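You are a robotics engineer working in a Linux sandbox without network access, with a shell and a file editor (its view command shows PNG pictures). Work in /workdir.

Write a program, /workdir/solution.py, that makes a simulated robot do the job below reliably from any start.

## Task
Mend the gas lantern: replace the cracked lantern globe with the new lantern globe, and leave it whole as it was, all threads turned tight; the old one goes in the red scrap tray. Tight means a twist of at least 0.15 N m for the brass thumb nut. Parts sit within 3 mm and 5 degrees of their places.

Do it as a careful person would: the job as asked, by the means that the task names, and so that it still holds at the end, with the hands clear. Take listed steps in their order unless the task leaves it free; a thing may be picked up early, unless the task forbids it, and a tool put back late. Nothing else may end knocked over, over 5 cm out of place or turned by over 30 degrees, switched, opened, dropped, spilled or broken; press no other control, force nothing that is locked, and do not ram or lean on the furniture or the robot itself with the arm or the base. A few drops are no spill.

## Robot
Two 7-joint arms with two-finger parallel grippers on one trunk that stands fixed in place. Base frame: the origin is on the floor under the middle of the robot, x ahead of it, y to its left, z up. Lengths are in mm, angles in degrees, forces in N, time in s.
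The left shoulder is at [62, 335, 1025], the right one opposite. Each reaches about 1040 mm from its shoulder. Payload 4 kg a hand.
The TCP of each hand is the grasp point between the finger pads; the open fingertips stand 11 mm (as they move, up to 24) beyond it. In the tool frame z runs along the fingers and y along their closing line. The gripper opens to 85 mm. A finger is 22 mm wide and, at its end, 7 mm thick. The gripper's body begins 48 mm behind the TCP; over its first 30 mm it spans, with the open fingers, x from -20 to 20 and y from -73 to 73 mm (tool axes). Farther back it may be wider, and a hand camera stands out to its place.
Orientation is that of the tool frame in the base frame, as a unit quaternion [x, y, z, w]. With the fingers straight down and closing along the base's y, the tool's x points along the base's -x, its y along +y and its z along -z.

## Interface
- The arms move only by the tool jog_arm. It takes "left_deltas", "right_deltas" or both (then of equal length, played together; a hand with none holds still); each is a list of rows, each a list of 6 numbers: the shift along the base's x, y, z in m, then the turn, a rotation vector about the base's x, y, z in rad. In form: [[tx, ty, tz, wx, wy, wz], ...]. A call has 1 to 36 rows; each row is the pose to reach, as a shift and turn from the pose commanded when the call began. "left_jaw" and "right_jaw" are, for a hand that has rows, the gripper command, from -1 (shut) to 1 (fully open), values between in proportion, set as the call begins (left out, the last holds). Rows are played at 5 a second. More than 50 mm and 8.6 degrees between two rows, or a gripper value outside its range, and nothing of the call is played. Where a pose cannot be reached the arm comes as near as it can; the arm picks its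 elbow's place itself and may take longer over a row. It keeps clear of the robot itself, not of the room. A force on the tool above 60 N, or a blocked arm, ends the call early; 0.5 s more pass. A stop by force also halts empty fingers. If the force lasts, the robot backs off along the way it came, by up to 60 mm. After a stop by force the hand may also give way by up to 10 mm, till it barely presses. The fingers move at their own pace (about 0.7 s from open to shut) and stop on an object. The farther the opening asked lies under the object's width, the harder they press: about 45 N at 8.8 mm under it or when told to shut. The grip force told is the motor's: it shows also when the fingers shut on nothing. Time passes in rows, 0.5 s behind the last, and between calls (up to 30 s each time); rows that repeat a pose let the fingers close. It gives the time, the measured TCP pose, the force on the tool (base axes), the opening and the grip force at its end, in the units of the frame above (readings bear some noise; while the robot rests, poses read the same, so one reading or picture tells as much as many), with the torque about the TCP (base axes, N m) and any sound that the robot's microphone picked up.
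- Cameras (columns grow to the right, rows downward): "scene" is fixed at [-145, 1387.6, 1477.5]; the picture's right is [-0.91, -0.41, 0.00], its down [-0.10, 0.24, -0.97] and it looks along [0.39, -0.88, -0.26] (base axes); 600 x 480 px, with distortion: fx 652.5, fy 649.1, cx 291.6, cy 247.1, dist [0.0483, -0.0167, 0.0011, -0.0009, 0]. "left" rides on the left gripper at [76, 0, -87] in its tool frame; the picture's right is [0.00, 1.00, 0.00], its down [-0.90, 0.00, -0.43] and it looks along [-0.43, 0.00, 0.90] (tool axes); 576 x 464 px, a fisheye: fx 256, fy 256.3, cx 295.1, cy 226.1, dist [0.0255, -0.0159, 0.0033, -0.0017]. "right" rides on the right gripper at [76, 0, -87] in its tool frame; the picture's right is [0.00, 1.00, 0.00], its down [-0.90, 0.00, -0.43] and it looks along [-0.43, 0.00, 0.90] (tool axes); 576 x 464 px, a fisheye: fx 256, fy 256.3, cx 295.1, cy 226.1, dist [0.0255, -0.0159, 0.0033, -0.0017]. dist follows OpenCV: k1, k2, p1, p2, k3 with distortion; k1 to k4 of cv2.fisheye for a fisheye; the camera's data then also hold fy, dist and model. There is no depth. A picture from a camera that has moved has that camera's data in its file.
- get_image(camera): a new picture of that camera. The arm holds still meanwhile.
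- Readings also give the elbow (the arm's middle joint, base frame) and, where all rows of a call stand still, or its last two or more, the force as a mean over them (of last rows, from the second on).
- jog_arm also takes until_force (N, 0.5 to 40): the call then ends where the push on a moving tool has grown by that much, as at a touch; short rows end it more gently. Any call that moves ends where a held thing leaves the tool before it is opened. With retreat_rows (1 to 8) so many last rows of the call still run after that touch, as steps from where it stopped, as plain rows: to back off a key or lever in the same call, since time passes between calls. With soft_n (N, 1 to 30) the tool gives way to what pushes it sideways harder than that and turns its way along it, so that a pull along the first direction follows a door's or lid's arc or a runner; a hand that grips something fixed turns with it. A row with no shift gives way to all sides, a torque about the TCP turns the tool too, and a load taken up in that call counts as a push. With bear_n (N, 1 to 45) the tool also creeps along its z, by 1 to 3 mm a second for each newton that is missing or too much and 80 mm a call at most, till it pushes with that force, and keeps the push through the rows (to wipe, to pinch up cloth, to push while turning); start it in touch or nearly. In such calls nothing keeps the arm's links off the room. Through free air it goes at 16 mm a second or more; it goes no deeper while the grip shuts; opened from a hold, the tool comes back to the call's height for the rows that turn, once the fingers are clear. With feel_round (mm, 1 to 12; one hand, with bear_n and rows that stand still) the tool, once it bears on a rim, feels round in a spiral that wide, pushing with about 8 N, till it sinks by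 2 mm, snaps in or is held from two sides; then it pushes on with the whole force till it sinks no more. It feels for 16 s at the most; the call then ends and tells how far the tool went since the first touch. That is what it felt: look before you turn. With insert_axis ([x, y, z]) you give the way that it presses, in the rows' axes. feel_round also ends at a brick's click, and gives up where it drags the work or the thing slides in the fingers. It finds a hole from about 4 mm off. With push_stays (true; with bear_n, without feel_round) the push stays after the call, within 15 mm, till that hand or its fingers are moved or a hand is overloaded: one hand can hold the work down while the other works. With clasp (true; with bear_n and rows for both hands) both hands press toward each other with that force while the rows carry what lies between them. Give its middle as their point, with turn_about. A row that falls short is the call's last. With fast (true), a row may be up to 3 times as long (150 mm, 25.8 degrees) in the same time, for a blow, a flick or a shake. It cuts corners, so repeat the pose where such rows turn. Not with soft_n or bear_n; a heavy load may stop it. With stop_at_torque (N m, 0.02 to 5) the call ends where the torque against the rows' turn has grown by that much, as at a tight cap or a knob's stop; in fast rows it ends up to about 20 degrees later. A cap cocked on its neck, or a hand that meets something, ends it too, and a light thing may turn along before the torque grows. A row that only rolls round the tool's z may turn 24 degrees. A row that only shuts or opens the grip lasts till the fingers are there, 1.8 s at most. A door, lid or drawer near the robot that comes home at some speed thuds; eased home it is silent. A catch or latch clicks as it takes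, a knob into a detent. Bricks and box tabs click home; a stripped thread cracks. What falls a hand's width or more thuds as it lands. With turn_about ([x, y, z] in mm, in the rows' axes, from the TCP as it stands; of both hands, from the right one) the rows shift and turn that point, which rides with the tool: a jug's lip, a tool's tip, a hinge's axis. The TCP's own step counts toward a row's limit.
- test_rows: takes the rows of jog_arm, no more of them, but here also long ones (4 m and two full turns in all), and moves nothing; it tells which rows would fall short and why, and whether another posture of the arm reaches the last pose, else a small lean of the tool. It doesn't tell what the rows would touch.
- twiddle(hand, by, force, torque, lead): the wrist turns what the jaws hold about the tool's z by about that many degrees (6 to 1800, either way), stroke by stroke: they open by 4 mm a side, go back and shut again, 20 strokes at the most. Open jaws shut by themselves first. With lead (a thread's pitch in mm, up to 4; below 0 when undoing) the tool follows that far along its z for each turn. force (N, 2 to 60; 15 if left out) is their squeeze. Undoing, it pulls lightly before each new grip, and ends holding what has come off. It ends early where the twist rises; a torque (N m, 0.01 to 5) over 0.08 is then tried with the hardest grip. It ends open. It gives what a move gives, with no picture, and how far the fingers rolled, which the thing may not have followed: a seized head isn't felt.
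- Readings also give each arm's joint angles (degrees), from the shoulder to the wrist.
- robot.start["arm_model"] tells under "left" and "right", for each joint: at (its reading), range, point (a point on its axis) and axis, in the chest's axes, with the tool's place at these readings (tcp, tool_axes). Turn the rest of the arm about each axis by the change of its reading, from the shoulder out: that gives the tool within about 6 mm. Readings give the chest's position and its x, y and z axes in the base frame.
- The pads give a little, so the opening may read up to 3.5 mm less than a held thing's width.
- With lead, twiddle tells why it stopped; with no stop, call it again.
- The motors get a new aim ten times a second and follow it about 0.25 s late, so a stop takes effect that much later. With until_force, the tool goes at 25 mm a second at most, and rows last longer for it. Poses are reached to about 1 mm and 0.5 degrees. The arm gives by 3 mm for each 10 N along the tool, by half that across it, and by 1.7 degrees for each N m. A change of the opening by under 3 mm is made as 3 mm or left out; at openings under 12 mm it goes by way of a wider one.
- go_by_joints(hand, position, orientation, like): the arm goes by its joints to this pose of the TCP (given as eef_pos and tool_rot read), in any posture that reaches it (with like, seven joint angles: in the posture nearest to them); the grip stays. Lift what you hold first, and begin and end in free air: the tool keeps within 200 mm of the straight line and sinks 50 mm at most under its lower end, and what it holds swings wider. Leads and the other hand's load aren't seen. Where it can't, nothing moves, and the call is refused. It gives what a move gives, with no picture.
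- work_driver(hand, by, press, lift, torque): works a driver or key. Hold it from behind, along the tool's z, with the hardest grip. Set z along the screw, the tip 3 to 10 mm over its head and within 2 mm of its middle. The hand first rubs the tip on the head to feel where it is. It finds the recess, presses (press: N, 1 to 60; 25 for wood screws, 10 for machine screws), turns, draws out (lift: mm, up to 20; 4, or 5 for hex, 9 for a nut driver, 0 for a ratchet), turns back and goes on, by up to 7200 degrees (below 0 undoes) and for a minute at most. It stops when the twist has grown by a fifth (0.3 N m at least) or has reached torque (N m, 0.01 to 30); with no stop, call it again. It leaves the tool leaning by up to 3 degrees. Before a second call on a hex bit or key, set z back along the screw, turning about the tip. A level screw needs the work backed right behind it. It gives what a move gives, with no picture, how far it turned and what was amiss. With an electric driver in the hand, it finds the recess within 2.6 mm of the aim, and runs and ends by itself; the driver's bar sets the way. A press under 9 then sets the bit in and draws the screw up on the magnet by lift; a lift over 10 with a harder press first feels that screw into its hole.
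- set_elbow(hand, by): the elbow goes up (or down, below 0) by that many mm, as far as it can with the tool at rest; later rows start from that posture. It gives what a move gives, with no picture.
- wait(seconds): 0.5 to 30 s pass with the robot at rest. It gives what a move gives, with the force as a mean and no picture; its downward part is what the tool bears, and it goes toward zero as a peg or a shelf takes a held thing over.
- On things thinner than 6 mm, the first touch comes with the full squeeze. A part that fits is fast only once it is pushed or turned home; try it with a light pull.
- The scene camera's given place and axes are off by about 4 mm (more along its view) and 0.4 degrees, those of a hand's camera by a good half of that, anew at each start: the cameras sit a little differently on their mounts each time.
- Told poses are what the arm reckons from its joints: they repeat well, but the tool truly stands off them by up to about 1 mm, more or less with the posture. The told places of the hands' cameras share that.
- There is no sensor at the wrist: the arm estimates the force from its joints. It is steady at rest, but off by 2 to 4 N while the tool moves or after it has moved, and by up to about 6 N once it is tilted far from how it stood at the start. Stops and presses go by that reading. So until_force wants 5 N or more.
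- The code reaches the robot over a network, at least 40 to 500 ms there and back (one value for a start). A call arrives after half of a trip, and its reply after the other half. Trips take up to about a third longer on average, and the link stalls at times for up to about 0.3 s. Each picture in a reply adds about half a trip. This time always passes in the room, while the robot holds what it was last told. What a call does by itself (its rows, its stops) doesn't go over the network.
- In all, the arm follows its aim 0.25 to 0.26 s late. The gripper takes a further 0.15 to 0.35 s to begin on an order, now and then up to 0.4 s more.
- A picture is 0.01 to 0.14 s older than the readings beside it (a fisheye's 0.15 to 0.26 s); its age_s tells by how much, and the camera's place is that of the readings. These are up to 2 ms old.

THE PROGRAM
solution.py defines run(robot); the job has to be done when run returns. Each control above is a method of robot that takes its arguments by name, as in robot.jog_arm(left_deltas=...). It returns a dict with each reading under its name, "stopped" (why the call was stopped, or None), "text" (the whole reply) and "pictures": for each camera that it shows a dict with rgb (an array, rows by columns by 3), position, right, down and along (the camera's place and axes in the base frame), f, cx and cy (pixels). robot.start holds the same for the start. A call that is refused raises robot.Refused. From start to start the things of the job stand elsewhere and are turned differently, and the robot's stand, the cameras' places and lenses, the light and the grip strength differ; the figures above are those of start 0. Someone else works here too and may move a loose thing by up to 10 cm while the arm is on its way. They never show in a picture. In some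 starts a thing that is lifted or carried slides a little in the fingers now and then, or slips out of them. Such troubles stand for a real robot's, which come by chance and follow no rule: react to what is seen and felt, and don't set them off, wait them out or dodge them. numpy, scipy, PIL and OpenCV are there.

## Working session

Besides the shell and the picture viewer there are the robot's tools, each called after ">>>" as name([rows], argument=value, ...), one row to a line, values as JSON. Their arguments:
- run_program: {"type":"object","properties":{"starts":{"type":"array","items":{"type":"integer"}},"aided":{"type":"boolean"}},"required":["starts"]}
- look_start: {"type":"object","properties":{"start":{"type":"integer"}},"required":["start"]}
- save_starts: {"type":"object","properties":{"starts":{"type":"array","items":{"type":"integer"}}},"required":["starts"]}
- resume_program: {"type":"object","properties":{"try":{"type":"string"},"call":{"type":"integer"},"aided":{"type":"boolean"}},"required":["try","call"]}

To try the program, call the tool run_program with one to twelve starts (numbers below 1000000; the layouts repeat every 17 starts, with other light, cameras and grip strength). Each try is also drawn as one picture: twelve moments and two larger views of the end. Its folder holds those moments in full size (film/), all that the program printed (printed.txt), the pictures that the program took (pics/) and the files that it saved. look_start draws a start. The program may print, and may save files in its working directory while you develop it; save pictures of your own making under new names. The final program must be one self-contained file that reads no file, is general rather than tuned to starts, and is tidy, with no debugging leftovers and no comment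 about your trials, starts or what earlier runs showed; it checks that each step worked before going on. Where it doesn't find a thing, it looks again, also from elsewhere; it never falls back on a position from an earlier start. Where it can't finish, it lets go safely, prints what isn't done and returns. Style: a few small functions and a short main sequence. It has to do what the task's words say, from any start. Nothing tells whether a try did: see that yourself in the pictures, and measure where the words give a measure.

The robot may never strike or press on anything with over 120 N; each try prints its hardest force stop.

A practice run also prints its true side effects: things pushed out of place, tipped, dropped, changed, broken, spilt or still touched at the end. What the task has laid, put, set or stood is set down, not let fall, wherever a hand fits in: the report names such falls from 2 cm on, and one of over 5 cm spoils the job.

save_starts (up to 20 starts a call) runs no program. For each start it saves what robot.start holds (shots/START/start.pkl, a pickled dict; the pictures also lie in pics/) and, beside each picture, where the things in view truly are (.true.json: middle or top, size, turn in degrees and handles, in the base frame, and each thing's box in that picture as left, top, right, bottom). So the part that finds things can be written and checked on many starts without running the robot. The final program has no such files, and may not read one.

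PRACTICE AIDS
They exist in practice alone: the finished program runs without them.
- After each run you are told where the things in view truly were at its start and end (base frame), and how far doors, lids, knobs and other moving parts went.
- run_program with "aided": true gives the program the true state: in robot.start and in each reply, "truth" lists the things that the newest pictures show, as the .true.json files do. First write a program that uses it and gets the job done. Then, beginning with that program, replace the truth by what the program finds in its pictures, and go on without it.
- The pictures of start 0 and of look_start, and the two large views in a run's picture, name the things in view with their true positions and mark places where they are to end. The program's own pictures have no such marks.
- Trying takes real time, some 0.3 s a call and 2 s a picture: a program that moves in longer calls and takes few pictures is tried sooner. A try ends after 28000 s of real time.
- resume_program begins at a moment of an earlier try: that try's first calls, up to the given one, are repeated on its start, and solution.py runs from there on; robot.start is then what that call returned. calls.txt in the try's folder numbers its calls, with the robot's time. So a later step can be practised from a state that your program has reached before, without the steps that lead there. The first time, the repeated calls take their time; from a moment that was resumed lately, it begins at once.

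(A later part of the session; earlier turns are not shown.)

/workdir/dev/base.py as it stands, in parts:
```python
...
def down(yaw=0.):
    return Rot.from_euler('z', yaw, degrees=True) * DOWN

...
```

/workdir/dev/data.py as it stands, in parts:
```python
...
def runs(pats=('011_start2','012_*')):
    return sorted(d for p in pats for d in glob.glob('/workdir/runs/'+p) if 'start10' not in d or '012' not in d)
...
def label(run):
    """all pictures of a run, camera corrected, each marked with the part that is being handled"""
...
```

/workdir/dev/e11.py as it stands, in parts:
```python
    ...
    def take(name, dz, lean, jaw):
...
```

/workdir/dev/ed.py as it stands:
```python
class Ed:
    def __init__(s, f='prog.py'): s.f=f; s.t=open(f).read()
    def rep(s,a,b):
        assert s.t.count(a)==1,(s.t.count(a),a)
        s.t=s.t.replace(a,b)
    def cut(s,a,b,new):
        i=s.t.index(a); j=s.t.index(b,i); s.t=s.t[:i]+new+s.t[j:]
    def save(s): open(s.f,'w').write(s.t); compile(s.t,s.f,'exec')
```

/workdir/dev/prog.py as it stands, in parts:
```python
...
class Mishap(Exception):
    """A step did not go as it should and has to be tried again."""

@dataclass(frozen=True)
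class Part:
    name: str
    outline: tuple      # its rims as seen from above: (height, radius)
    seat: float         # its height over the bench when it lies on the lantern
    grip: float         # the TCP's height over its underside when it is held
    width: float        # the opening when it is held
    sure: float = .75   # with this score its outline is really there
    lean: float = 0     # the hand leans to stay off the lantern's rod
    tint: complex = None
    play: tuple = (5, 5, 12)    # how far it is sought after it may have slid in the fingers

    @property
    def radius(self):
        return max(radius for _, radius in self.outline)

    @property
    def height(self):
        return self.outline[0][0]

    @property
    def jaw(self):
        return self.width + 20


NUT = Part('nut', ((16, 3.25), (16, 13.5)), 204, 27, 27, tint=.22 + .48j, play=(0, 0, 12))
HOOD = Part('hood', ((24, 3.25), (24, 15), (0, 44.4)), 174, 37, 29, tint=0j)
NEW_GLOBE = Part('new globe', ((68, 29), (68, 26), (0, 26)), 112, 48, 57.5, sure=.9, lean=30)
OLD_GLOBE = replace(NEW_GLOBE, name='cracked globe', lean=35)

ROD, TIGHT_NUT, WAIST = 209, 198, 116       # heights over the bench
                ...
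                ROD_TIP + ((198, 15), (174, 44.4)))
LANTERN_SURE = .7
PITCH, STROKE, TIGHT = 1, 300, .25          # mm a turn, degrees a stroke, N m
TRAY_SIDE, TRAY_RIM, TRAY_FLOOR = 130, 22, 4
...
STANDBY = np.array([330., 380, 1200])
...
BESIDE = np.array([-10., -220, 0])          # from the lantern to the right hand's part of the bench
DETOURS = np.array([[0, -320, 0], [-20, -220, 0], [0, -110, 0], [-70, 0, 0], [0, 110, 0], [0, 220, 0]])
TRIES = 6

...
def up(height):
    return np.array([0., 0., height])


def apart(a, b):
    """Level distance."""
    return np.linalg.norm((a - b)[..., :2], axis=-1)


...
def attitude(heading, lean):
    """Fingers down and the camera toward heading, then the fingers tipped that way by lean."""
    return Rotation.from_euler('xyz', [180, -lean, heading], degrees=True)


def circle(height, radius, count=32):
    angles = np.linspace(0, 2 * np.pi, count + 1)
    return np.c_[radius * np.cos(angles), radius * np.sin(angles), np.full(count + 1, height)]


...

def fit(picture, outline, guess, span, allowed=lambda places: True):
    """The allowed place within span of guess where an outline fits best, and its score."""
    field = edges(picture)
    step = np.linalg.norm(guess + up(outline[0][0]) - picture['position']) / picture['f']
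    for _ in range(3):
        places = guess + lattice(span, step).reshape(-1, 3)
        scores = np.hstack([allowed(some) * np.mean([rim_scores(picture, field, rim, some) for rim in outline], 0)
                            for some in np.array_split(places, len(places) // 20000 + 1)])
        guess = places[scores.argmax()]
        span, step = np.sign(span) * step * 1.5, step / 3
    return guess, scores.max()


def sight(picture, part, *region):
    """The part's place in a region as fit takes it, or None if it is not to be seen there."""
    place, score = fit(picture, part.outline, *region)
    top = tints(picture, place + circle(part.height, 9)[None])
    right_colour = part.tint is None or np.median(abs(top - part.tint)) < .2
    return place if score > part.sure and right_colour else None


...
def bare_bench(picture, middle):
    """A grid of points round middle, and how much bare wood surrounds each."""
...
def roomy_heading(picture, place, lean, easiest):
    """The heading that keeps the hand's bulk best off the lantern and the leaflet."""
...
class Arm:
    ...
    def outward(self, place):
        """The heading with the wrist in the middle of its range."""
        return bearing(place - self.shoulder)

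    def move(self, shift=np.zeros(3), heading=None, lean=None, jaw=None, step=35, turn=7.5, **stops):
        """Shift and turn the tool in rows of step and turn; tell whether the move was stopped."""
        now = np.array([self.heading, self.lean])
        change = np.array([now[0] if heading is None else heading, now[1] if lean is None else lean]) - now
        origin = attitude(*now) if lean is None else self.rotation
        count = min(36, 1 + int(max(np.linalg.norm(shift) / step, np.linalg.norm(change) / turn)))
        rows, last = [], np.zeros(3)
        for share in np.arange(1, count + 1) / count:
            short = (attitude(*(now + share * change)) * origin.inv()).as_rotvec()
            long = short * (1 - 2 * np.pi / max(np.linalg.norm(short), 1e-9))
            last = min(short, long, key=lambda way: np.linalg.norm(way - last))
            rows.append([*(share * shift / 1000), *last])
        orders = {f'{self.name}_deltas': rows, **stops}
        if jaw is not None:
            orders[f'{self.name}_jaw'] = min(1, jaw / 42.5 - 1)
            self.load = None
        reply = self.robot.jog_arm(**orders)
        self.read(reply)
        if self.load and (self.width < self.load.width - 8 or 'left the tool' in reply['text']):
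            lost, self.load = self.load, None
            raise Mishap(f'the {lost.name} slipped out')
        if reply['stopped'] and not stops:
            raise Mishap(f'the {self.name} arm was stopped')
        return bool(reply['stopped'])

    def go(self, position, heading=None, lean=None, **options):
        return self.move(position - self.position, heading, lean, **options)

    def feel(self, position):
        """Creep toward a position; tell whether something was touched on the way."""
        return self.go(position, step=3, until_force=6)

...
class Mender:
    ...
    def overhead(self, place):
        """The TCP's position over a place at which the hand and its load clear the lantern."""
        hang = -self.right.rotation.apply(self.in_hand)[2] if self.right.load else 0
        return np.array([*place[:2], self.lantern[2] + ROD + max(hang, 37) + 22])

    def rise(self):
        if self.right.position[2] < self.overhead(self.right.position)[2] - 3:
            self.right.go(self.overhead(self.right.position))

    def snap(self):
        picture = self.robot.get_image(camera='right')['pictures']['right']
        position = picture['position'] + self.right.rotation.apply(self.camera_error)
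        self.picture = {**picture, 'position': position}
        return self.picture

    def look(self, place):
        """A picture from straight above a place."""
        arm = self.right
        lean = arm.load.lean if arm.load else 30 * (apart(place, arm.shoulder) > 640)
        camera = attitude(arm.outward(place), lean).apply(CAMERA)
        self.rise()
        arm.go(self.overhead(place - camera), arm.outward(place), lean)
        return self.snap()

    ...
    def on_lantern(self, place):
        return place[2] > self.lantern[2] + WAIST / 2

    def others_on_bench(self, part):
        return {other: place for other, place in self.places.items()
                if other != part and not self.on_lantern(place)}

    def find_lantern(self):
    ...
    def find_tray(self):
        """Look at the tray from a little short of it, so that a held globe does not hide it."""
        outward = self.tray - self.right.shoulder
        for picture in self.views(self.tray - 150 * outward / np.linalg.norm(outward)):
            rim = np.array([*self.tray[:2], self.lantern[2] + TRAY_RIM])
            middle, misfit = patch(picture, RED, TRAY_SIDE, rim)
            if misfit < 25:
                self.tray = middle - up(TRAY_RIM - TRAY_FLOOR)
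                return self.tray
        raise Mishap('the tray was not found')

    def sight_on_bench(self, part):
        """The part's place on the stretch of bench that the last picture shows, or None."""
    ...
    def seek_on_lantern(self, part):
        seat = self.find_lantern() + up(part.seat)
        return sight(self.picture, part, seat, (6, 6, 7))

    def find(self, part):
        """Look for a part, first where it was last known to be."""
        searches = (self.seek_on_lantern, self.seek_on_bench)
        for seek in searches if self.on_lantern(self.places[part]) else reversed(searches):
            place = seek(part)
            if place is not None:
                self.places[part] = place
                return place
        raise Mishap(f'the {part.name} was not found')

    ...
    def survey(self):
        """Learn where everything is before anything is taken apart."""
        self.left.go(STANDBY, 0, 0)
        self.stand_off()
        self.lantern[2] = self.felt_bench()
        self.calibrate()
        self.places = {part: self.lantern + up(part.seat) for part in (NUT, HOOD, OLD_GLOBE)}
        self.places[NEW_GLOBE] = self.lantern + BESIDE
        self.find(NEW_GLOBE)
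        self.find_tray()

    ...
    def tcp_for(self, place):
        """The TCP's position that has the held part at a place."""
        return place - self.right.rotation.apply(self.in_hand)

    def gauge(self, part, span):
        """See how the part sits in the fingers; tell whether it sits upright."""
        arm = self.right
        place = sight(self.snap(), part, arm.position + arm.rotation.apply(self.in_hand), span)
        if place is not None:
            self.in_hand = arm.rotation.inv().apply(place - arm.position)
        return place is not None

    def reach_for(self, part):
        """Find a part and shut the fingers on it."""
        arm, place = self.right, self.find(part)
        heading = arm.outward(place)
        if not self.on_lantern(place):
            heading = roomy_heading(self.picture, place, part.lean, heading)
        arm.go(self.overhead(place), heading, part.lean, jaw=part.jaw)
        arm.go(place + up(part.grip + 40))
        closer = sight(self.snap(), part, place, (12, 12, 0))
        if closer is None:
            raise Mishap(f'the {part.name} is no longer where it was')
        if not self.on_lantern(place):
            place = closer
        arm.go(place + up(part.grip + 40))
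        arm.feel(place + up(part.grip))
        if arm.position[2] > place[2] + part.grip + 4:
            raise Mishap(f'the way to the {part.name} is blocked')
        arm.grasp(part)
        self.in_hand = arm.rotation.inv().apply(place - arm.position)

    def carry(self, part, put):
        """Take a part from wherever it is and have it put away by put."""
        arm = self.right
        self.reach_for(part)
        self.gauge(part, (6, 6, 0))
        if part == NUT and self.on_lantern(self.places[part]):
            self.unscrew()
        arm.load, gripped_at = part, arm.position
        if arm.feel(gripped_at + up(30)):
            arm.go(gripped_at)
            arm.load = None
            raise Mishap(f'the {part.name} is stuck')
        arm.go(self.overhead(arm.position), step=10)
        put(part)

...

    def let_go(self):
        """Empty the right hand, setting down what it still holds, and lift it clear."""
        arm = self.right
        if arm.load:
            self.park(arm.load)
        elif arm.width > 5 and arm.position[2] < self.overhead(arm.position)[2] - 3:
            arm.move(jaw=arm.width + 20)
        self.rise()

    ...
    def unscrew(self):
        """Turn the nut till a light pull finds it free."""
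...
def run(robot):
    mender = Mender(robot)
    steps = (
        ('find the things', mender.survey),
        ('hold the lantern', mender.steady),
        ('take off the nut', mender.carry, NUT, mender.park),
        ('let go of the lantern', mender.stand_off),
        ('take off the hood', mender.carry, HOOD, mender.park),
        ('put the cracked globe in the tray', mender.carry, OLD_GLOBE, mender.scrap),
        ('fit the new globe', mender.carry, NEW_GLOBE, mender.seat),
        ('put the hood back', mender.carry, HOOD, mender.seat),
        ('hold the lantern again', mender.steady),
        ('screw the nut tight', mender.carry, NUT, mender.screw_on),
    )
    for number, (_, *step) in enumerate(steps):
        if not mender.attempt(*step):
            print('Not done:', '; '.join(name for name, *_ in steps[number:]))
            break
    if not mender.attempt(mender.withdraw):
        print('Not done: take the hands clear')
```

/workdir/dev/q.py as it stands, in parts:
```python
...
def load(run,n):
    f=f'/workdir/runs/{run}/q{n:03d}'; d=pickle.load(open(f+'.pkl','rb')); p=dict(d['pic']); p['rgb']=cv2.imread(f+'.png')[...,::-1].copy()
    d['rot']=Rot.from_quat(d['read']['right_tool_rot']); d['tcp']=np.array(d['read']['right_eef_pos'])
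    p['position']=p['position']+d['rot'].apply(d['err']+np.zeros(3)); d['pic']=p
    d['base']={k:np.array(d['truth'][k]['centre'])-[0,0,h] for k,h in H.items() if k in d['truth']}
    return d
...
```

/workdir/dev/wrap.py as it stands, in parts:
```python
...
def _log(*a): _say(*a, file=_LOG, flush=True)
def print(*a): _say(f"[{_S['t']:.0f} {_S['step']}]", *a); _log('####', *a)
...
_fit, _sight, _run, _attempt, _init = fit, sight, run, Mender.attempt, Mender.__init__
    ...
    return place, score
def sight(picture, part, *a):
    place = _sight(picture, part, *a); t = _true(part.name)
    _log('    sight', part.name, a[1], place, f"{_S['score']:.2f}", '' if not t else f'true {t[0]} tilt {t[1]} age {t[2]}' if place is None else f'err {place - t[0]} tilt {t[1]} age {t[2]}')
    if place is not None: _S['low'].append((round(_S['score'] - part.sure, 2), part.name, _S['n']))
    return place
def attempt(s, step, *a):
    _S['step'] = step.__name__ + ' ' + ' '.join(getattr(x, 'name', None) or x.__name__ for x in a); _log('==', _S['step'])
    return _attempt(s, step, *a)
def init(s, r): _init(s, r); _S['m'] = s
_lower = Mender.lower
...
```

View /workdir/tmp/a.png

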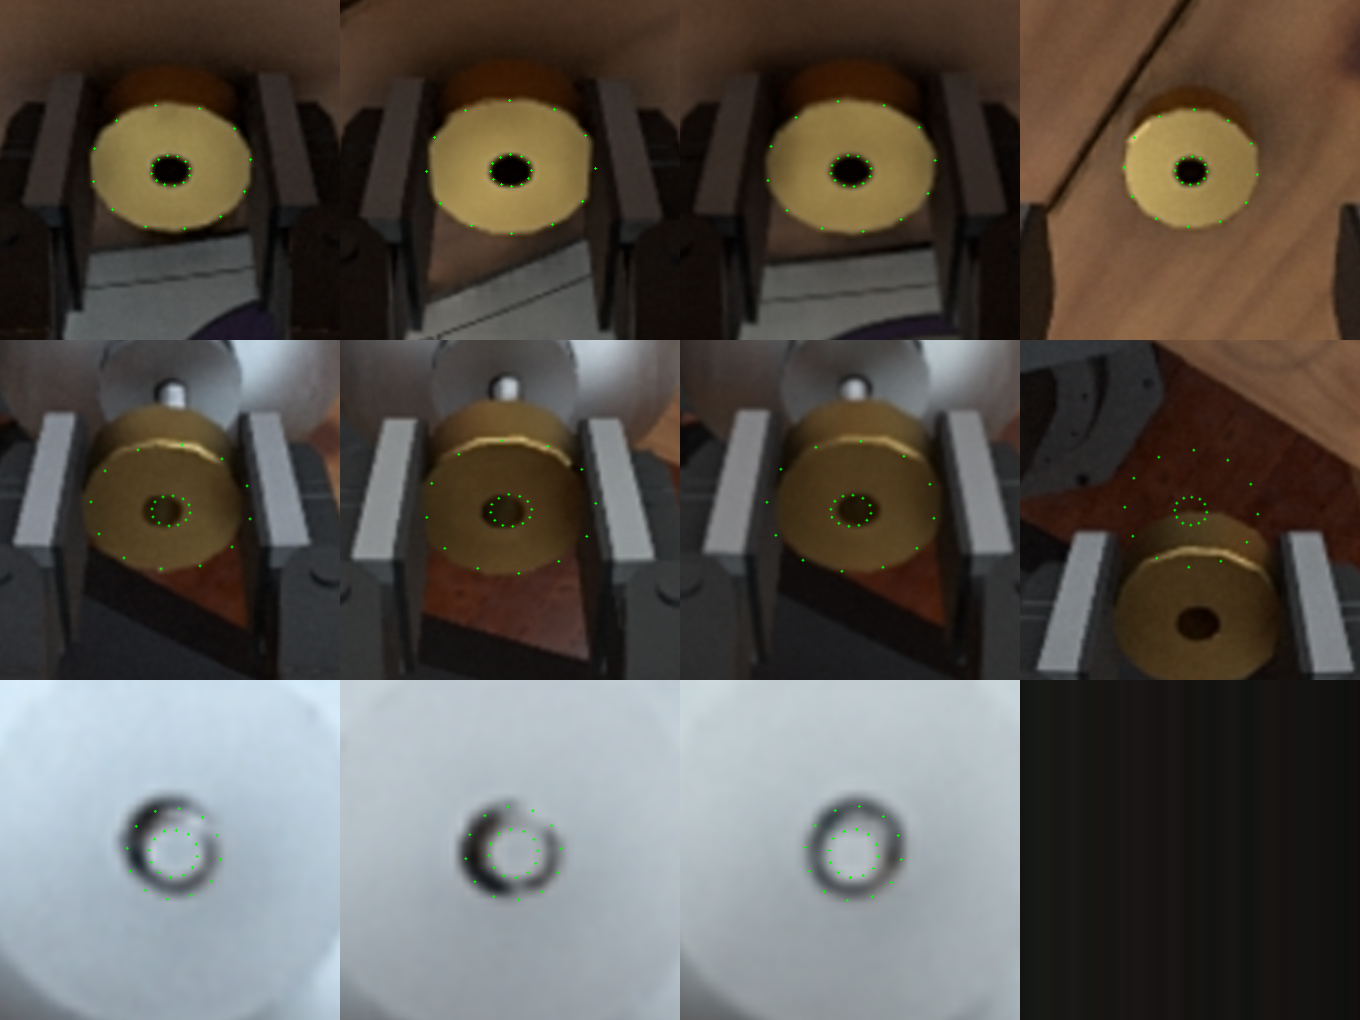

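```bash
cd /workdir/dev; cat > st.py <<'EOF'
import re,glob,sys,collections,numpy as np
np.set_printoptions(suppress=True, precision=1, linewidth=200)
S=collections.defaultdict(list); Lw=collections.defaultdict(list)
for f in sorted(sum((glob.glob(f'/workdir/runs/{p}*/log.txt') for p in sys.argv[1:]),[])):
    for l in open(f):
        m=re.match(r'    sight (.*?) (\(.*?\)) \[(.*?)\] ([\d.]+)(?: err \[(.*?)\] tilt \d+ age 0)?',l)
        if m and m[2]!='(10, 10, 0)':
            z=float(m[3].split()[2]); S[m[1],m[2],'hi' if z>900 else 'lo'].append([*(map(float,m[5].split()) if m[5] else [np.nan]*3),float(m[4])])
        m=re.match(r'    lower (.*?) \[(.*?)\] (\S+) signed (\S+)',l)
        if m: Lw[m[1],float(m[2].split()[2])>50].append(float(m[4]))
for k in sorted(S):
    v=np.array(S[k]); print(f'{k[0]:14s}{k[1]:14s}{k[2]} n={len(v):2d} score min {v[:,3].min():.2f} med {np.median(v[:,3]):.2f}', *(() if np.isnan(v[:,0]).all() else ('err mean',np.nanmean(v[:,:3],0),'sd',np.nanstd(v[:,:3],0))))
for k in sorted(Lw): print(k,np.array(Lw[k]))
EOF
python st.py 014 015; grep -h -B1 "####.*slipped" ../runs/015_start19/log.txt | cut -c1-90;  grep -h -B3 "####.*slipped" ../runs/015_start19/log.txt | head -2 | cut -c1-90; grep -h -B1 "####.*longer" ../runs/015_start22/log.txt
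```

```text
cracked globe (12, 12, 0)   hi n=10 score min 1.01 med 1.25 err mean [0.7 0.6 0.3] sd [0.9 0.9 3.6]
cracked globe (130, 150, 0) lo n=10 score min 1.10 med 1.13 err mean [ 0.6  1.7 -4.3] sd [1.1 1.1 0.5]
cracked globe (5, 5, 12)    hi n=10 score min 1.12 med 1.25 err mean [ 0.4  0.3 -0.7] sd [0.6 0.6 0.7]
cracked globe (6, 6, 0)     hi n= 8 score min 1.03 med 1.14 err mean [ 0.7  0.4 -1.5] sd [0.6 0.8 0.6]
cracked globe (6, 6, 7)     hi n=10 score min 1.12 med 1.16 err mean [0.2 0.5 0.3] sd [0.6 0.7 3.6]
hood          (12, 12, 0)   hi n=10 score min 0.81 med 0.90 err mean [-0.5 -0.2 -0.9] sd [0.6 0.6 0.9]
hood          (12, 12, 0)   lo n=13 score min 1.07 med 1.28 err mean [ 0.2  0.3 -0.3] sd [0.5 0.7 0.4]
hood          (130, 150, 0) lo n=14 score min 0.97 med 1.08 err mean [ 0.5  0.6 -0.4] sd [0.7 0.7 0.4]
hood          (5, 5, 12)    hi n=19 score min 1.11 med 1.20 err mean [-0.4 -0.1 -0.7] sd [0.8 0.8 0.6]
hood          (6, 6, 0)     hi n= 9 score min 0.77 med 0.86 err mean [-0.3 -0.5 -1. ] sd [0.6 0.8 0.9]
hood          (6, 6, 0)     lo n=13 score min 0.97 med 1.10 err mean [ 0.1  0.2 -0.3] sd [0.6 0.6 0.4]
hood          (6, 6, 7)     hi n=19 score min 0.88 med 1.08 err mean [ 0.1  0.3 -1.1] sd [0.8 0.7 0.8]
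hood          (8, 8, 0)     lo n= 1 score min 0.99 med 0.99 err mean [ 0.1  0.  -0.8] sd [0. 0. 0.]
new globe     (12, 12, 0)   lo n=10 score min 1.19 med 1.24 err mean [ 0.7  0.3 -0.3] sd [0.6 0.8 0.5]
new globe     (130, 150, 0) lo n=41 score min 0.93 med 1.05 err mean [ 0.6  0.5 -0.3] sd [1.  0.6 0.5]
new globe     (5, 5, 12)    hi n=11 score min 1.01 med 1.15 err mean [ 0.5  0.3 -0.7] sd [0.7 0.6 0.8]
new globe     (6, 6, 0)     lo n=10 score min 1.05 med 1.17 err mean [ 0.6  0.1 -0.3] sd [0.7 0.9 0.5]
new globe     (6, 6, 7)     hi n=10 score min 1.08 med 1.12 err mean [-0.   0.3  0.3] sd [0.9 0.7 3.4]
new globe     (8, 8, 0)     lo n=10 score min 0.93 med 1.02 err mean [ 0.5  1.1 -0.3] sd [0.9 1.1 0.5]
nut           (0, 0, 12)    hi n=17 score min 0.80 med 1.08 err mean [0.4 0.4 0.9] sd [1.2 1.2 1.5]
nut           (12, 12, 0)   hi n=20 score min 1.02 med 1.16 err mean [0.6 0.8 1. ] sd [0.7 0.7 0.9]
nut           (12, 12, 0)   lo n=11 score min 1.24 med 1.34 err mean [-0.2  0.4 -0.3] sd [0.9 0.8 0.4]
nut           (130, 150, 0) lo n=21 score min 1.39 med 1.47 err mean [ 0.7  0.8 -0.3] sd [1.  0.7 0.5]
nut           (6, 6, 0)     hi n=11 score min 0.97 med 1.12 err mean [0.6 0.6 1. ] sd [0.7 0.9 1.1]
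nut           (6, 6, 0)     lo n=11 score min 1.09 med 1.28 err mean [ 0.1  0.2 -0.3] sd [0.8 0.6 0.4]
nut           (6, 6, 7)     hi n=29 score min 1.28 med 1.41 err mean [-0.1  0.1  1. ] sd [0.7 0.7 0.9]
('cracked globe', False) [ 0.1 -1.5  0.6  0.4 -0.6 -0.5 -0.1  0.1]
('hood', False) [-0.1 -0.9 -0.7 -0.2 -0.8 -0.1 -0.4  0.2]
('hood', True) [-0.2 -0.8  2.  -0.3  0.1 -1.3 -0.2]
('new globe', True) [ 6.6 -0.1 -0.   1.7 -0.9 -0.3  0.4 -0.6  0.5]
('nut', False) [ 1.7 -0.2 -0.2  2.6  1.3  0.   3.7  5.4  2.6 -0. ]
('nut', True) [ 0.1 -0.   0.4 -0.1 -0.1  0.6  0.3]
c192 435.6 r [ 524.5 -249.1  970.8] h11 l0 w 0.0 F [0.1 1.3 1.4] j [ 45  34  58  89 -29  7
#### Mishap: the hood slipped out.
    sight hood (6, 6, 0) [ 524.4 -248.9  860.1] 1.12 err [ 0.4 -0.9  0.1] tilt 0 age 0
c191 433.8 r [ 524.9 -249.2  927.6] h11 l0 w 29.2 F [0.8 1.5 0. ] j [ 44  36  56  93 -32  
    sight new globe (12, 12, 0) None 0.21 true [ 602. -198.  860.] tilt 0 age 0
#### Mishap: the new globe is no longer where it was.
```

```bash
cd /workdir/dev; f=$(grep -l "lower new globe.*signed 6.6" ../runs/015*/log.txt); echo $f; grep -B12 -A12 "lower new globe.*signed 6.6" $f | grep -v "top [0-9]" | sed -E 's/ +/ /g; s/ j \[[^]]*\]//' | cut -c1-140
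python - <<'EOF'
from q import *; import re
# bare lantern vs globe outline, hood outline on a globe-only lantern
for run in sorted(glob.glob('/workdir/runs/01[45]*')):
    run=run.split('/')[-1]; out=[]
    for f in sorted(glob.glob(f'/workdir/runs/{run}/q*.pkl'))[24:48]:
        d=load(run,int(f[-7:-4])); b=d['base']; A=b['purple gas lantern']*[1,1,0]+[0,0,860]
        if P.apart(d['pic']['position'],A)>8: continue
        on=lambda k:P.apart(b[k],A)<6 and b[k][2]>900
        if on('lantern hood'): continue
        g=on('new lantern globe') or on('cracked lantern globe')
        out.append(('G' if g else 'bare')+' %.2f h%.2f'%(P.fit(d['pic'],P.NEW_GLOBE.outline,A+P.up(112),(4,4,0))[1],P.fit(d['pic'],P.HOOD.outline,A+P.up(174),(4,4,0))[1]))
    print(run,out)
from data import runs,label
print([round(P.fit(d['pic'],P.NEW_GLOBE.outline,d['base']['gas']+P.up(112),(4,4,0))[1],2) for r in runs() for d in label(r) if d['tag']=='bare'])
EOF
```

```text
../runs/015_start17/log.txt
c170 330.8 r [ 487.9 -11.1 1138.4] h37 l30 w 57.2 F [ 0.9 -2.8 -1.2] 
 pic 37 call 171
 top tip [506.6 3.4 859.9] 0.91 ('err', array([0.6, 2.4]), 0)
c172 331.9 r [ 506.7 3.2 1139.4] h37 l30 w 57.2 F [ 1.9 -2.3 -1.4] 
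c173 332.7 r [ 507.4 3.2 1129. ] h38 l30 w 57.2 F [ 0.3 -2.6 -1.6] 
 pic 38 call 174
 sight new globe (5, 5, 12) [ 506.1 2.9 1080.7] 1.07 err [ 0.1 0.9 -0.3] tilt 0 age 0
c175 333.9 r [ 507.4 3.3 1128.7] h38 l30 w 57.2 F [ 0.3 -2.5 -1.6] 
c176 341.2 r [ 508.3 4.5 1026.8] h38 l30 w 57.2 F [ 1.2 -2.9 -1. ] {'until_force': 6} STOP 
 lower new globe [ 0. 0. 112.] 6.6 signed 6.6
c177 342.3 r [ 508. 2.5 1129.3] h38 l30 w 57.2 F [-0.5 -3. -2.5] 
 pic 39 call 178
 sight new globe (5, 5, 12) [ 506.8 2.3 1081.1] 1.09 err [-0.2 0.3 0.1] tilt 0 age 0
c179 343.5 r [ 507.7 4.2 1128.8] h38 l30 w 57.2 F [ 0.5 -3.5 -1.4] 
c180 351.2 r [ 507.7 3. 1020. ] h38 l30 w 57.2 F [-1.3 -2.6 -0.4] {'until_force': 6} STOP 
 lower new globe [ 0. 0. 112.] 0.1 signed -0.1
c181 352.4 r [ 507.6 3. 1020. ] h38 l30 w 78.0 F [-1.2 -2.4 -0.8] 
c182 353.7 r [ 507.8 3.4 1127.6] h38 l30 w 78.0 F [ 0.1 -1.5 -0.4] 
c183 355.3 r [ 445.9 -42.2 1128.1] h37 l0 w 78.0 F [-0.6 -1.7 0.5] 
 pic 40 call 184
014_start13 ['G 1.18 h0.44', 'bare 0.69 h0.34', 'G 1.08 h0.52']
014_start14 ['G 1.16 h0.53', 'bare 0.61 h0.37', 'G 1.10 h0.49', 'G 1.12 h0.51']
015_start17 ['G 1.16 h0.46', 'bare 0.64 h0.34', 'G 1.14 h0.46', 'G 1.13 h0.53']
015_start18 ['G 1.09 h0.44', 'bare 0.67 h0.32', 'G 1.07 h0.34', 'G 1.06 h0.34']
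015_start19 ['G 1.13 h0.45', 'bare 0.67 h0.26', 'G 1.08 h0.42', 'G 1.08 h0.42']
015_start20 ['G 1.15 h0.42', 'bare 0.62 h0.26', 'G 1.12 h0.47', 'G 1.11 h0.52']
015_start21 ['G 1.11 h0.48', 'bare 0.67 h0.30', 'G 1.09 h0.51']
015_start22 ['G 1.09 h0.43', 'bare 0.72 h0.36', 'G 1.06 h0.41', 'G 1.07 h0.46']
015_start23 ['G 1.18 h0.40', 'bare 0.69 h0.35', 'G 1.11 h0.46', 'G 1.13 h0.42']
015_start24 ['G 1.19 h0.39', 'bare 0.68 h0.33', 'G 1.12 h0.44', 'G 1.11 h0.53']
[np.float64(0.79), np.float64(0.74), np.float64(0.75), np.float64(0.79), np.float64(0.78), np.float64(0.78), np.float64(0.79), np.float64(0.83)]
```

```bash
cd /workdir/dev; python - <<'EOF'
from ed import Ed
e=Ed()
e.cut('@dataclass','    @property\n    def radius','''@dataclass(frozen=True)
class Part:
    name: str
    outline: tuple              # its rims as seen from above: (height, radius)
    seat: float                 # its height over the bench when it is laid on the lantern
    grip: float                 # the TCP's height over its underside when it is held
    width: float                # the opening when it is held
    thread: float = 0           # how far it screws down from its seat
    lean: float = 0             # the hand leans to stay off the lantern's rod
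    tint: complex = None
    distinct: float = .7        # the score that tells it from the lantern's own rims
    play: tuple = (5, 5, 12)    # how far round it is sought in the fingers

''')
e.cut("NUT = Part(","OLD_GLOBE =",'''NUT = Part('nut', ((16, 3.25), (16, 13.6)), 204, 27, 27, thread=6, tint=.22 + .48j, play=(0, 0, 12))
HOOD = Part('hood', ((24, 3.25), (24, 15), (0, 44.4)), 174, 37, 29, tint=0j)
NEW_GLOBE = Part('new globe', ((68, 29), (68, 26), (0, 26)), 112, 48, 57.5, lean=30, distinct=.92)
''')
e.rep("LANTERN_SURE = .7\n","")
e.rep("LANTERN_SURE","SURE")
e.rep("TRIES = 6","SURE = .72                                  # an outline with this score is really there\nTRIES = 6")
e.rep("def fit(picture, outline, guess, span, allowed=lambda places: True):","def fit(picture, outline, guess, span, allowed=anywhere):")
e.rep("def fit(","def anywhere(places):\n    return True\n\n\ndef fit(")
e.cut("def sight(","    top = tints",'''def sight(picture, part, guess, span, allowed=anywhere, sure=SURE):
    """The part's place within span of guess, or None if it is not to be seen there."""
    place, score = fit(picture, part.outline, guess, span, allowed)
''')
e.rep("score > part.sure","score > sure")
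e.rep('''        origin = attitude(*now)''','''        if np.linalg.norm(change) > 36 * turn:
            self.move(shift / 2, *(now + change / 2), jaw=jaw, step=step)
            return self.move(shift / 2, heading, lean, step=step)
        origin = attitude(*now)''')
e.rep("        self.left.go(STANDBY, 0, 0)\n","")
e.rep("arm.go(self.overhead(place - camera), arm.outward(place), lean)","arm.go(self.overhead(place - camera), arm.outward(place), lean, jaw=None if arm.load else 85)")
e.rep("so that a held globe does not hide it","so that the fingers do not hide it")
e.cut("        seat = self.find_lantern() + up(part.seat)\n        return sight","    def find(self",'''        seat = self.find_lantern() + up(part.seat - part.thread / 2)
        return sight(self.picture, part, seat, (5, 5, part.thread), sure=part.distinct)

''')
e.rep("(12, 12, 0))\n        if closer","(12, 12, 0), sure=.6)\n        if closer")
e.cut("    def gauge(","    def reach_for",'''    def gauge(self, part, play):
        """See how the part sits in the fingers; tell whether it sits upright."""
        arm = self.right
        place = arm.position + arm.rotation.apply(self.in_hand)
        place = sight(self.snap(), part, fit(self.picture, part.outline, place, play)[0], (3, 3, 0))
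        if place is not None:
            self.in_hand = arm.rotation.inv().apply(place - arm.position)
        return place is not None

''')
e.cut("    def carry(","    def let_go",'''    def take(self, part):
        """Lift a part from wherever it is."""
        arm = self.right
        self.reach_for(part)
        self.gauge(part, (6, 6, 0))
        if part.thread and self.on_lantern(self.places[part]):
            self.unscrew()
        arm.load, gripped_at = part, arm.position
        if arm.feel(gripped_at + up(30)):
            arm.go(gripped_at)
            arm.load = None
            raise Mishap(f'the {part.name} is stuck')
        arm.go(self.overhead(arm.position), step=10)

    def bring(self, part, place, heading):
        """Carry a part by the short way to above a place."""
        if not self.right.load:
            self.take(part)
        self.right.go(self.overhead(place), heading, part.lean, step=20)
        self.places[part] = place

    def lower(self, place, height):
        """Let the held part down on a place from a height; tell how far off the place it came to rest."""
        arm = self.right
        arm.go(self.tcp_for(place + up(height)))
        touched = arm.feel(self.tcp_for(place - up(10)))
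        return abs(arm.position[2] - self.tcp_for(place)[2]) if touched else np.inf

    def set_down(self, part, place):
        """Put a part down on a place that the last picture shows."""
        self.bring(part, place, roomy_heading(self.picture, place, part.lean, self.right.outward(place)))
        if self.lower(place, 75) > 17:
            raise Mishap(f'the {part.name} found no room to stand')
        self.right.move(jaw=part.jaw)
        self.rise()

    def park(self, part):
        """Put a part on bare bench beside the lantern."""
        middle = self.lantern + BESIDE
        plan, room = bare_bench(self.look(middle), middle)
        margins = [room - part.radius - 18, apart(plan, self.lantern) - 145, 0 * room]
        for other, place in self.others_on_bench(part).items():
            seen = self.sight_on_bench(other) if apart(place, middle) < 200 else None
            self.places[other] = place if seen is None else seen
            margins.append(apart(plan, self.places[other]) - 90)
        merit = np.min(margins, axis=0) - apart(plan, self.lantern) / 20
        self.set_down(part, plan.reshape(-1, 3)[merit.argmax()])

    def scrap(self, part):
        self.set_down(part, self.find_tray())
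        if apart(self.find(part), self.find_tray()) > TRAY_SIDE / 2:
            raise Mishap(f'the {part.name} is not in the tray')

    def seat(self, part):
        """Put a part on the lantern, feeling round a little if it does not go down."""
        arm, height = self.right, ROD + 12 - part.seat
        place = self.find_lantern() + up(part.seat)
        self.bring(part, place, arm.outward(place))
        for nudge in np.vstack([np.zeros((2, 3)), circle(0, 1.4, 6)[1:]]):
            arm.go(self.tcp_for(place + up(height)))
            if not self.gauge(part, part.play):
                raise Mishap(f'the {part.name} sits askew in the fingers')
            if self.lower(place + nudge, height) < 3:
                break
        else:
            raise Mishap(f'the {part.name} does not go down on its seat')
        arm.move(jaw=part.jaw)
        if apart(self.find(part), self.lantern) > 3:
            raise Mishap(f'the {part.name} is off its seat')

''')
e.cut("        ('take off the nut'","    )\n    for number",'''        ('take off the nut', mender.park, NUT),
        ('let go of the lantern', mender.stand_off),
        ('take off the hood', mender.park, HOOD),
        ('put the cracked globe in the tray', mender.scrap, OLD_GLOBE),
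        ('fit the new globe', mender.seat, NEW_GLOBE),
        ('put the hood back', mender.seat, HOOD),
        ('hold the lantern again', mender.steady),
        ('screw the nut tight', mender.screw_on, NUT),
''')
e.rep('''        place = arm.position + arm.rotation.apply(self.in_hand)
        place = sight(self.snap(), part, fit(self.picture, part.outline, place, play)[0], (3, 3, 0))
''','''        place, _ = fit(self.snap(), part.outline, arm.position + arm.rotation.apply(self.in_hand), play)
        place = sight(self.picture, part, place, (3, 3, 0))
''')
e.save()
e=Ed('wrap.py')
e.rep("def sight(picture, part, *a):\n    place = _sight(picture, part, *a)","def sight(picture, part, *a, **k):\n    place = _sight(picture, part, *a, **k)")
e.rep("_S['score'] - part.sure","_S['score'] - k.get('sure', SURE)")
e.rep("def init(s, r)","""_gauge = Mender.gauge
def gauge(s, part, play):
    a = s.right.rotation.apply(s.in_hand); ok = _gauge(s, part, play); d = s.right.rotation.apply(s.in_hand) - a; _log('    gauge', part.name, d, ok)
    if np.linalg.norm(d) > 4: print('SLIDE', d)
    return ok
Mender.gauge = gauge
def init(s, r)""")
e.rep("    return _attempt(s, step, *a)","""    def logged(*a):
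        try: step(*a)
        except Mishap as m:
            if 'slipped' in str(m): print('TCP', s.right.position - s.lantern)
            raise
    return _attempt(s, logged, *a)""")
e.save()
EOF
cat prog.py wrap.py > ../solution.py
```

```text
(no output)
```

>>> run_program(starts=[21,25,26,27,28,29], aided=true)

```text
start 21: the program ran to its end; ended at 622 s after 343 calls; force stops 0; side effects: gl nut on the floor; picture: runs/016_start21/film.png
truly, at the start (base frame, mm): new lantern globe middle [501.0, -187.0, 894.0], turned -16.0 degrees; lantern hood middle [505.0, -50.0, 1046.0], turned -90.0 degrees; brass thumb nut middle [505.0, -50.0, 1066.0], turned -90.0 degrees; cracked lantern globe middle [505.0, -50.0, 1006.0], turned -90.0 degrees; red scrap tray top [604.0, 115.0, 864.0], turned -93.0 degrees; purple gas lantern middle [505.0, -50.0, 964.0], turned -90.0 degrees; lantern leaflet middle [694.0, -180.0, 993.0], turned -90.0 degrees; red scrap tray middle [604.0, 115.0, 872.0], turned -93.0 degrees
truly, at the end (base frame, mm): new lantern globe middle [504.0, -50.0, 1006.0], turned 15.0 degrees; lantern hood middle [504.0, -50.0, 1046.0], turned 131.0 degrees; cracked lantern globe middle [596.0, 110.0, 898.0], turned -120.0 degrees; red scrap tray top [604.0, 115.0, 864.0], turned -93.0 degrees; purple gas lantern middle [504.0, -50.0, 965.0], turned -91.0 degrees; lantern leaflet middle [694.0, -180.0, 993.0], turned -90.0 degrees
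truly, parts that move: roti press handle turns from 0 (shut) to 80 (open) degrees: -0 at the start, -0 to -0 on the way, -0 at the end; pressure lamp air pump slides from 0 (shut) to 35 (open) mm: -0 at the start, -0 to -0 on the way, -0 at the end; pressure lamp spark button slides from 0 (shut) to 4 (open) mm: -0 at the start, -0 to -0 on the way, -0 at the end; coconut press plate slides from 0 (shut) to 122 (open) mm: 0 at the start, 0 to 0 on the way, 0 at the end; pressure lamp fuel valve turns from 0 (shut) to 120 (open) degrees: 0 at the start, 0 to 0 on the way, 0 at the end
[229 park nut] TCP [ -0.2  -0.2 261.6]
[229 park nut] Mishap: the nut slipped out.
[497 screw_on nut] TCP [ -37.7 -106.8  266.9]
[497 screw_on nut] Mishap: the nut slipped out.
[520 screw_on nut] Mishap: the nut was not found.
[542 screw_on nut] Mishap: the nut was not found.
[566 screw_on nut] Mishap: the nut was not found.
[589 screw_on nut] Mishap: the nut was not found.
[612 screw_on nut] Mishap: the nut was not found.
[612 screw_on nut] Not done: screw the nut tight
[622 withdraw ] cam [-1.  -0.7 -0.1] bench 859.5 pics 100 margins [(0.16, 'hood', 28), (0.16, 'new globe', 41)] cpu 28

start 25: the program ran to its end; ended at 642 s after 300 calls; force stops 0; side effects: none; picture: runs/016_start25/film.png
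truly, at the start (base frame, mm): new lantern globe middle [618.0, -254.0, 894.0], turned -83.0 degrees; lantern hood middle [605.0, -100.0, 1046.0], turned -90.0 degrees; brass thumb nut middle [605.0, -100.0, 1066.0], turned -90.0 degrees; cracked lantern globe middle [605.0, -100.0, 1006.0], turned -90.0 degrees; red scrap tray top [655.0, 98.0, 864.0], turned -61.0 degrees; purple gas lantern middle [605.0, -100.0, 964.0], turned -90.0 degrees
truly, at the end (base frame, mm): new lantern globe middle [604.0, -100.0, 1006.0], turned -8.0 degrees; lantern hood middle [606.0, -100.0, 1046.0], turned -89.0 degrees; brass thumb nut middle [605.0, -100.0, 1066.0], turned -71.0 degrees; cracked lantern globe middle [649.0, 94.0, 898.0], turned -77.0 degrees; red scrap tray top [655.0, 98.0, 864.0], turned -61.0 degrees; purple gas lantern middle [605.0, -100.0, 964.0], turned -90.0 degrees; lantern leaflet middle [783.0, -234.0, 993.0], turned -89.0 degrees
truly, parts that move: roti press handle turns from 0 (shut) to 80 (open) degrees: -0 at the start, -0 to -0 on the way, -0 at the end; pressure lamp air pump slides from 0 (shut) to 35 (open) mm: -0 at the start, -0 to -0 on the way, -0 at the end; pressure lamp spark button slides from 0 (shut) to 4 (open) mm: -0 at the start, -0 to -0 on the way, -0 at the end; coconut press plate slides from 0 (shut) to 122 (open) mm: 0 at the start, 0 to 0 on the way, 0 at the end; pressure lamp fuel valve turns from 0 (shut) to 120 (open) degrees: 0 at the start, 0 to 0 on the way, 0 at the end
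[642 withdraw ] cam [-0.4 -2.9  0.1] bench 859.4 pics 58 margins [(0.09, 'hood', 25), (0.19, 'new globe', 39)] cpu 17

start 26: the program ran to its end; ended at 649 s after 298 calls; force stops 0; side effects: none; picture: runs/016_start26/film.png
truly, at the start (base frame, mm): new lantern globe middle [545.0, -242.0, 894.0], turned -13.0 degrees; lantern hood middle [555.0, -100.0, 1046.0], turned -90.0 degrees; brass thumb nut middle [555.0, -100.0, 1066.0], turned -90.0 degrees; cracked lantern globe middle [555.0, -100.0, 1006.0], turned -90.0 degrees; red scrap tray top [554.0, 128.0, 864.0], turned -109.0 degrees; red scrap tray middle [554.0, 128.0, 872.0], turned -109.0 degrees; purple gas lantern middle [555.0, -100.0, 964.0], turned -90.0 degrees
truly, at the end (base frame, mm): new lantern globe middle [555.0, -100.0, 1006.0], turned 62.0 degrees; lantern hood middle [555.0, -100.0, 1046.0], turned -88.0 degrees; brass thumb nut middle [555.0, -100.0, 1066.0], turned -80.0 degrees; cracked lantern globe middle [549.0, 124.0, 898.0], turned -71.0 degrees; red scrap tray top [554.0, 128.0, 864.0], turned -109.0 degrees; purple gas lantern middle [555.0, -100.0, 964.0], turned -90.0 degrees; lantern leaflet middle [744.0, -230.0, 993.0], turned -90.0 degrees
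truly, parts that move: roti press handle turns from 0 (shut) to 80 (open) degrees: -0 at the start, -0 to -0 on the way, -0 at the end; pressure lamp air pump slides from 0 (shut) to 35 (open) mm: -0 at the start, -0 to -0 on the way, -0 at the end; pressure lamp spark button slides from 0 (shut) to 4 (open) mm: -0 at the start, -0 to -0 on the way, -0 at the end; coconut press plate slides from 0 (shut) to 122 (open) mm: 0 at the start, 0 to 0 on the way, 0 at the end; pressure lamp fuel valve turns from 0 (shut) to 120 (open) degrees: 0 at the start, 0 to 0 on the way, 0 at the end
[649 withdraw ] cam [-1.2  1.  -0.1] bench 859.7 pics 57 margins [(0.11, 'hood', 24), (0.24, 'new globe', 38)] cpu 16

start 27: the program ran to its end; ended at 383 s after 202 calls; force stops 0; side effects: gl nut on the floor; picture: runs/016_start27/film.png
truly, at the start (base frame, mm): new lantern globe middle [556.0, -172.0, 894.0], turned 67.0 degrees; lantern hood middle [555.0, -50.0, 1046.0], turned -90.0 degrees; brass thumb nut middle [555.0, -50.0, 1066.0], turned -90.0 degrees; cracked lantern globe middle [555.0, -50.0, 1006.0], turned -90.0 degrees; red scrap tray top [553.0, 190.0, 864.0], turned -78.0 degrees; purple gas lantern middle [555.0, -50.0, 964.0], turned -90.0 degrees; red scrap tray middle [553.0, 190.0, 872.0], turned -78.0 degrees
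truly, at the end (base frame, mm): new lantern globe middle [556.0, -172.0, 894.0], turned 67.0 degrees; lantern hood middle [556.0, -50.0, 1046.0], turned -90.0 degrees; cracked lantern globe middle [556.0, -50.0, 1006.0], turned -90.0 degrees; red scrap tray top [553.0, 190.0, 864.0], turned -78.0 degrees; purple gas lantern middle [556.0, -50.0, 964.0], turned -90.0 degrees; lantern leaflet middle [744.0, -180.0, 993.0], turned -90.0 degrees; red scrap tray middle [553.0, 190.0, 872.0], turned -78.0 degrees
truly, parts that move: roti press handle turns from 0 (shut) to 80 (open) degrees: -0 at the start, -0 to -0 on the way, -0 at the end; pressure lamp air pump slides from 0 (shut) to 35 (open) mm: -0 at the start, -0 to -0 on the way, -0 at the end; pressure lamp spark button slides from 0 (shut) to 4 (open) mm: -0 at the start, -0 to -0 on the way, -0 at the end; coconut press plate slides from 0 (shut) to 122 (open) mm: 0 at the start, 0 to 0 on the way, 0 at the end; pressure lamp fuel valve turns from 0 (shut) to 120 (open) degrees: 0 at the start, 0 to 0 on the way, 0 at the end
[236 park nut] TCP [ -49.1 -115.5  267.8]
[236 park nut] Mishap: the nut slipped out.
[263 park nut] Mishap: the nut was not found.
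[291 park nut] Mishap: the nut was not found.
[318 park nut] Mishap: the nut was not found.
[344 park nut] Mishap: the nut was not found.
[371 park nut] Mishap: the nut was not found.
[371 park nut] Not done: take off the nut; let go of the lantern; take off the hood; put the cracked globe in the tray; fit the new globe; put the hood back; hold the lantern again; screw the nut tight
[383 withdraw ] cam [-4.5  0.1  3.2] bench 859.7 pics 65 margins [(0.28, 'new globe', 10), (0.28, 'new globe', 48)] cpu 24

start 28: the program ran to its end; ended at 616 s after 296 calls; force stops 0; side effects: none; picture: runs/016_start28/film.png
truly, at the start (base frame, mm): new lantern globe middle [527.0, -262.0, 894.0], turned -146.0 degrees; lantern hood middle [505.0, -50.0, 1046.0], turned -90.0 degrees; brass thumb nut middle [505.0, -50.0, 1066.0], turned -90.0 degrees; cracked lantern globe middle [505.0, -50.0, 1006.0], turned -90.0 degrees; red scrap tray top [600.0, 179.0, 864.0], turned -99.0 degrees; purple gas lantern middle [505.0, -50.0, 964.0], turned -90.0 degrees; red scrap tray middle [600.0, 179.0, 872.0], turned -99.0 degrees; lantern leaflet middle [690.0, -187.0, 993.0], turned -92.0 degrees
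truly, at the end (base frame, mm): new lantern globe middle [506.0, -50.0, 1006.0], turned -60.0 degrees; lantern hood middle [506.0, -50.0, 1046.0], turned -80.0 degrees; brass thumb nut middle [505.0, -50.0, 1066.0], turned -70.0 degrees; cracked lantern globe middle [596.0, 179.0, 898.0], turned -82.0 degrees; red scrap tray top [600.0, 179.0, 864.0], turned -99.0 degrees; purple gas lantern middle [505.0, -50.0, 964.0], turned -90.0 degrees; lantern leaflet middle [690.0, -187.0, 993.0], turned -92.0 degrees
truly, parts that move: roti press handle turns from 0 (shut) to 80 (open) degrees: -0 at the start, -0 to -0 on the way, -0 at the end; pressure lamp air pump slides from 0 (shut) to 35 (open) mm: -0 at the start, -0 to -0 on the way, -0 at the end; pressure lamp spark button slides from 0 (shut) to 4 (open) mm: -0 at the start, -0 to -0 on the way, -0 at the end; pressure lamp fuel valve turns from 0 (shut) to 120 (open) degrees: 0 at the start, 0 to 0 on the way, 0 at the end; coconut press plate slides from 0 (shut) to 122 (open) mm: 0 at the start, 0 to 0 on the way, 0 at the end; coconut press screw wheel turns from 0 (shut) to 360 (open) degrees: 0 at the start, 0 to 0 on the way, 0 at the end
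[616 withdraw ] cam [-6.4 -1.3  6.3] bench 859.3 pics 56 margins [(0.1, 'hood', 23), (0.25, 'new globe', 37)] cpu 17

start 29: the program ran to its end; ended at 628 s after 308 calls; force stops 0; side effects: none; picture: runs/016_start29/film.png
truly, at the start (base frame, mm): new lantern globe middle [508.0, -160.0, 894.0], turned -101.0 degrees; lantern hood middle [505.0, -50.0, 1046.0], turned -90.0 degrees; brass thumb nut middle [505.0, -50.0, 1066.0], turned -90.0 degrees; cracked lantern globe middle [505.0, -50.0, 1006.0], turned -90.0 degrees; red scrap tray top [593.0, 121.0, 864.0], turned -85.0 degrees; purple gas lantern middle [505.0, -50.0, 964.0], turned -90.0 degrees; red scrap tray middle [593.0, 121.0, 872.0], turned -85.0 degrees
truly, at the end (base frame, mm): new lantern globe middle [504.0, -51.0, 1006.0], turned -74.0 degrees; lantern hood middle [505.0, -50.0, 1046.0], turned -101.0 degrees; brass thumb nut middle [505.0, -50.0, 1066.0], turned -70.0 degrees; cracked lantern globe middle [581.0, 116.0, 898.0], turned -97.0 degrees; red scrap tray top [593.0, 121.0, 864.0], turned -85.0 degrees; purple gas lantern middle [505.0, -50.0, 964.0], turned -90.0 degrees; lantern leaflet middle [694.0, -180.0, 993.0], turned -90.0 degrees
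truly, parts that move: roti press handle turns from 0 (shut) to 80 (open) degrees: -0 at the start, -0 to -0 on the way, -0 at the end; pressure lamp air pump slides from 0 (shut) to 35 (open) mm: -0 at the start, -0 to -0 on the way, -0 at the end; pressure lamp spark button slides from 0 (shut) to 4 (open) mm: -0 at the start, -0 to -0 on the way, -0 at the end; coconut press plate slides from 0 (shut) to 122 (open) mm: 0 at the start, 0 to 0 on the way, 0 at the end
[365 seat hood] TCP [  24.2 -199.9  101.1]
[365 seat hood] Mishap: the hood slipped out.
[628 withdraw ] cam [-1.5  0.8  3.6] bench 859.6 pics 59 margins [(0.08, 'hood', 24), (0.14, 'new globe', 36)] cpu 17
```

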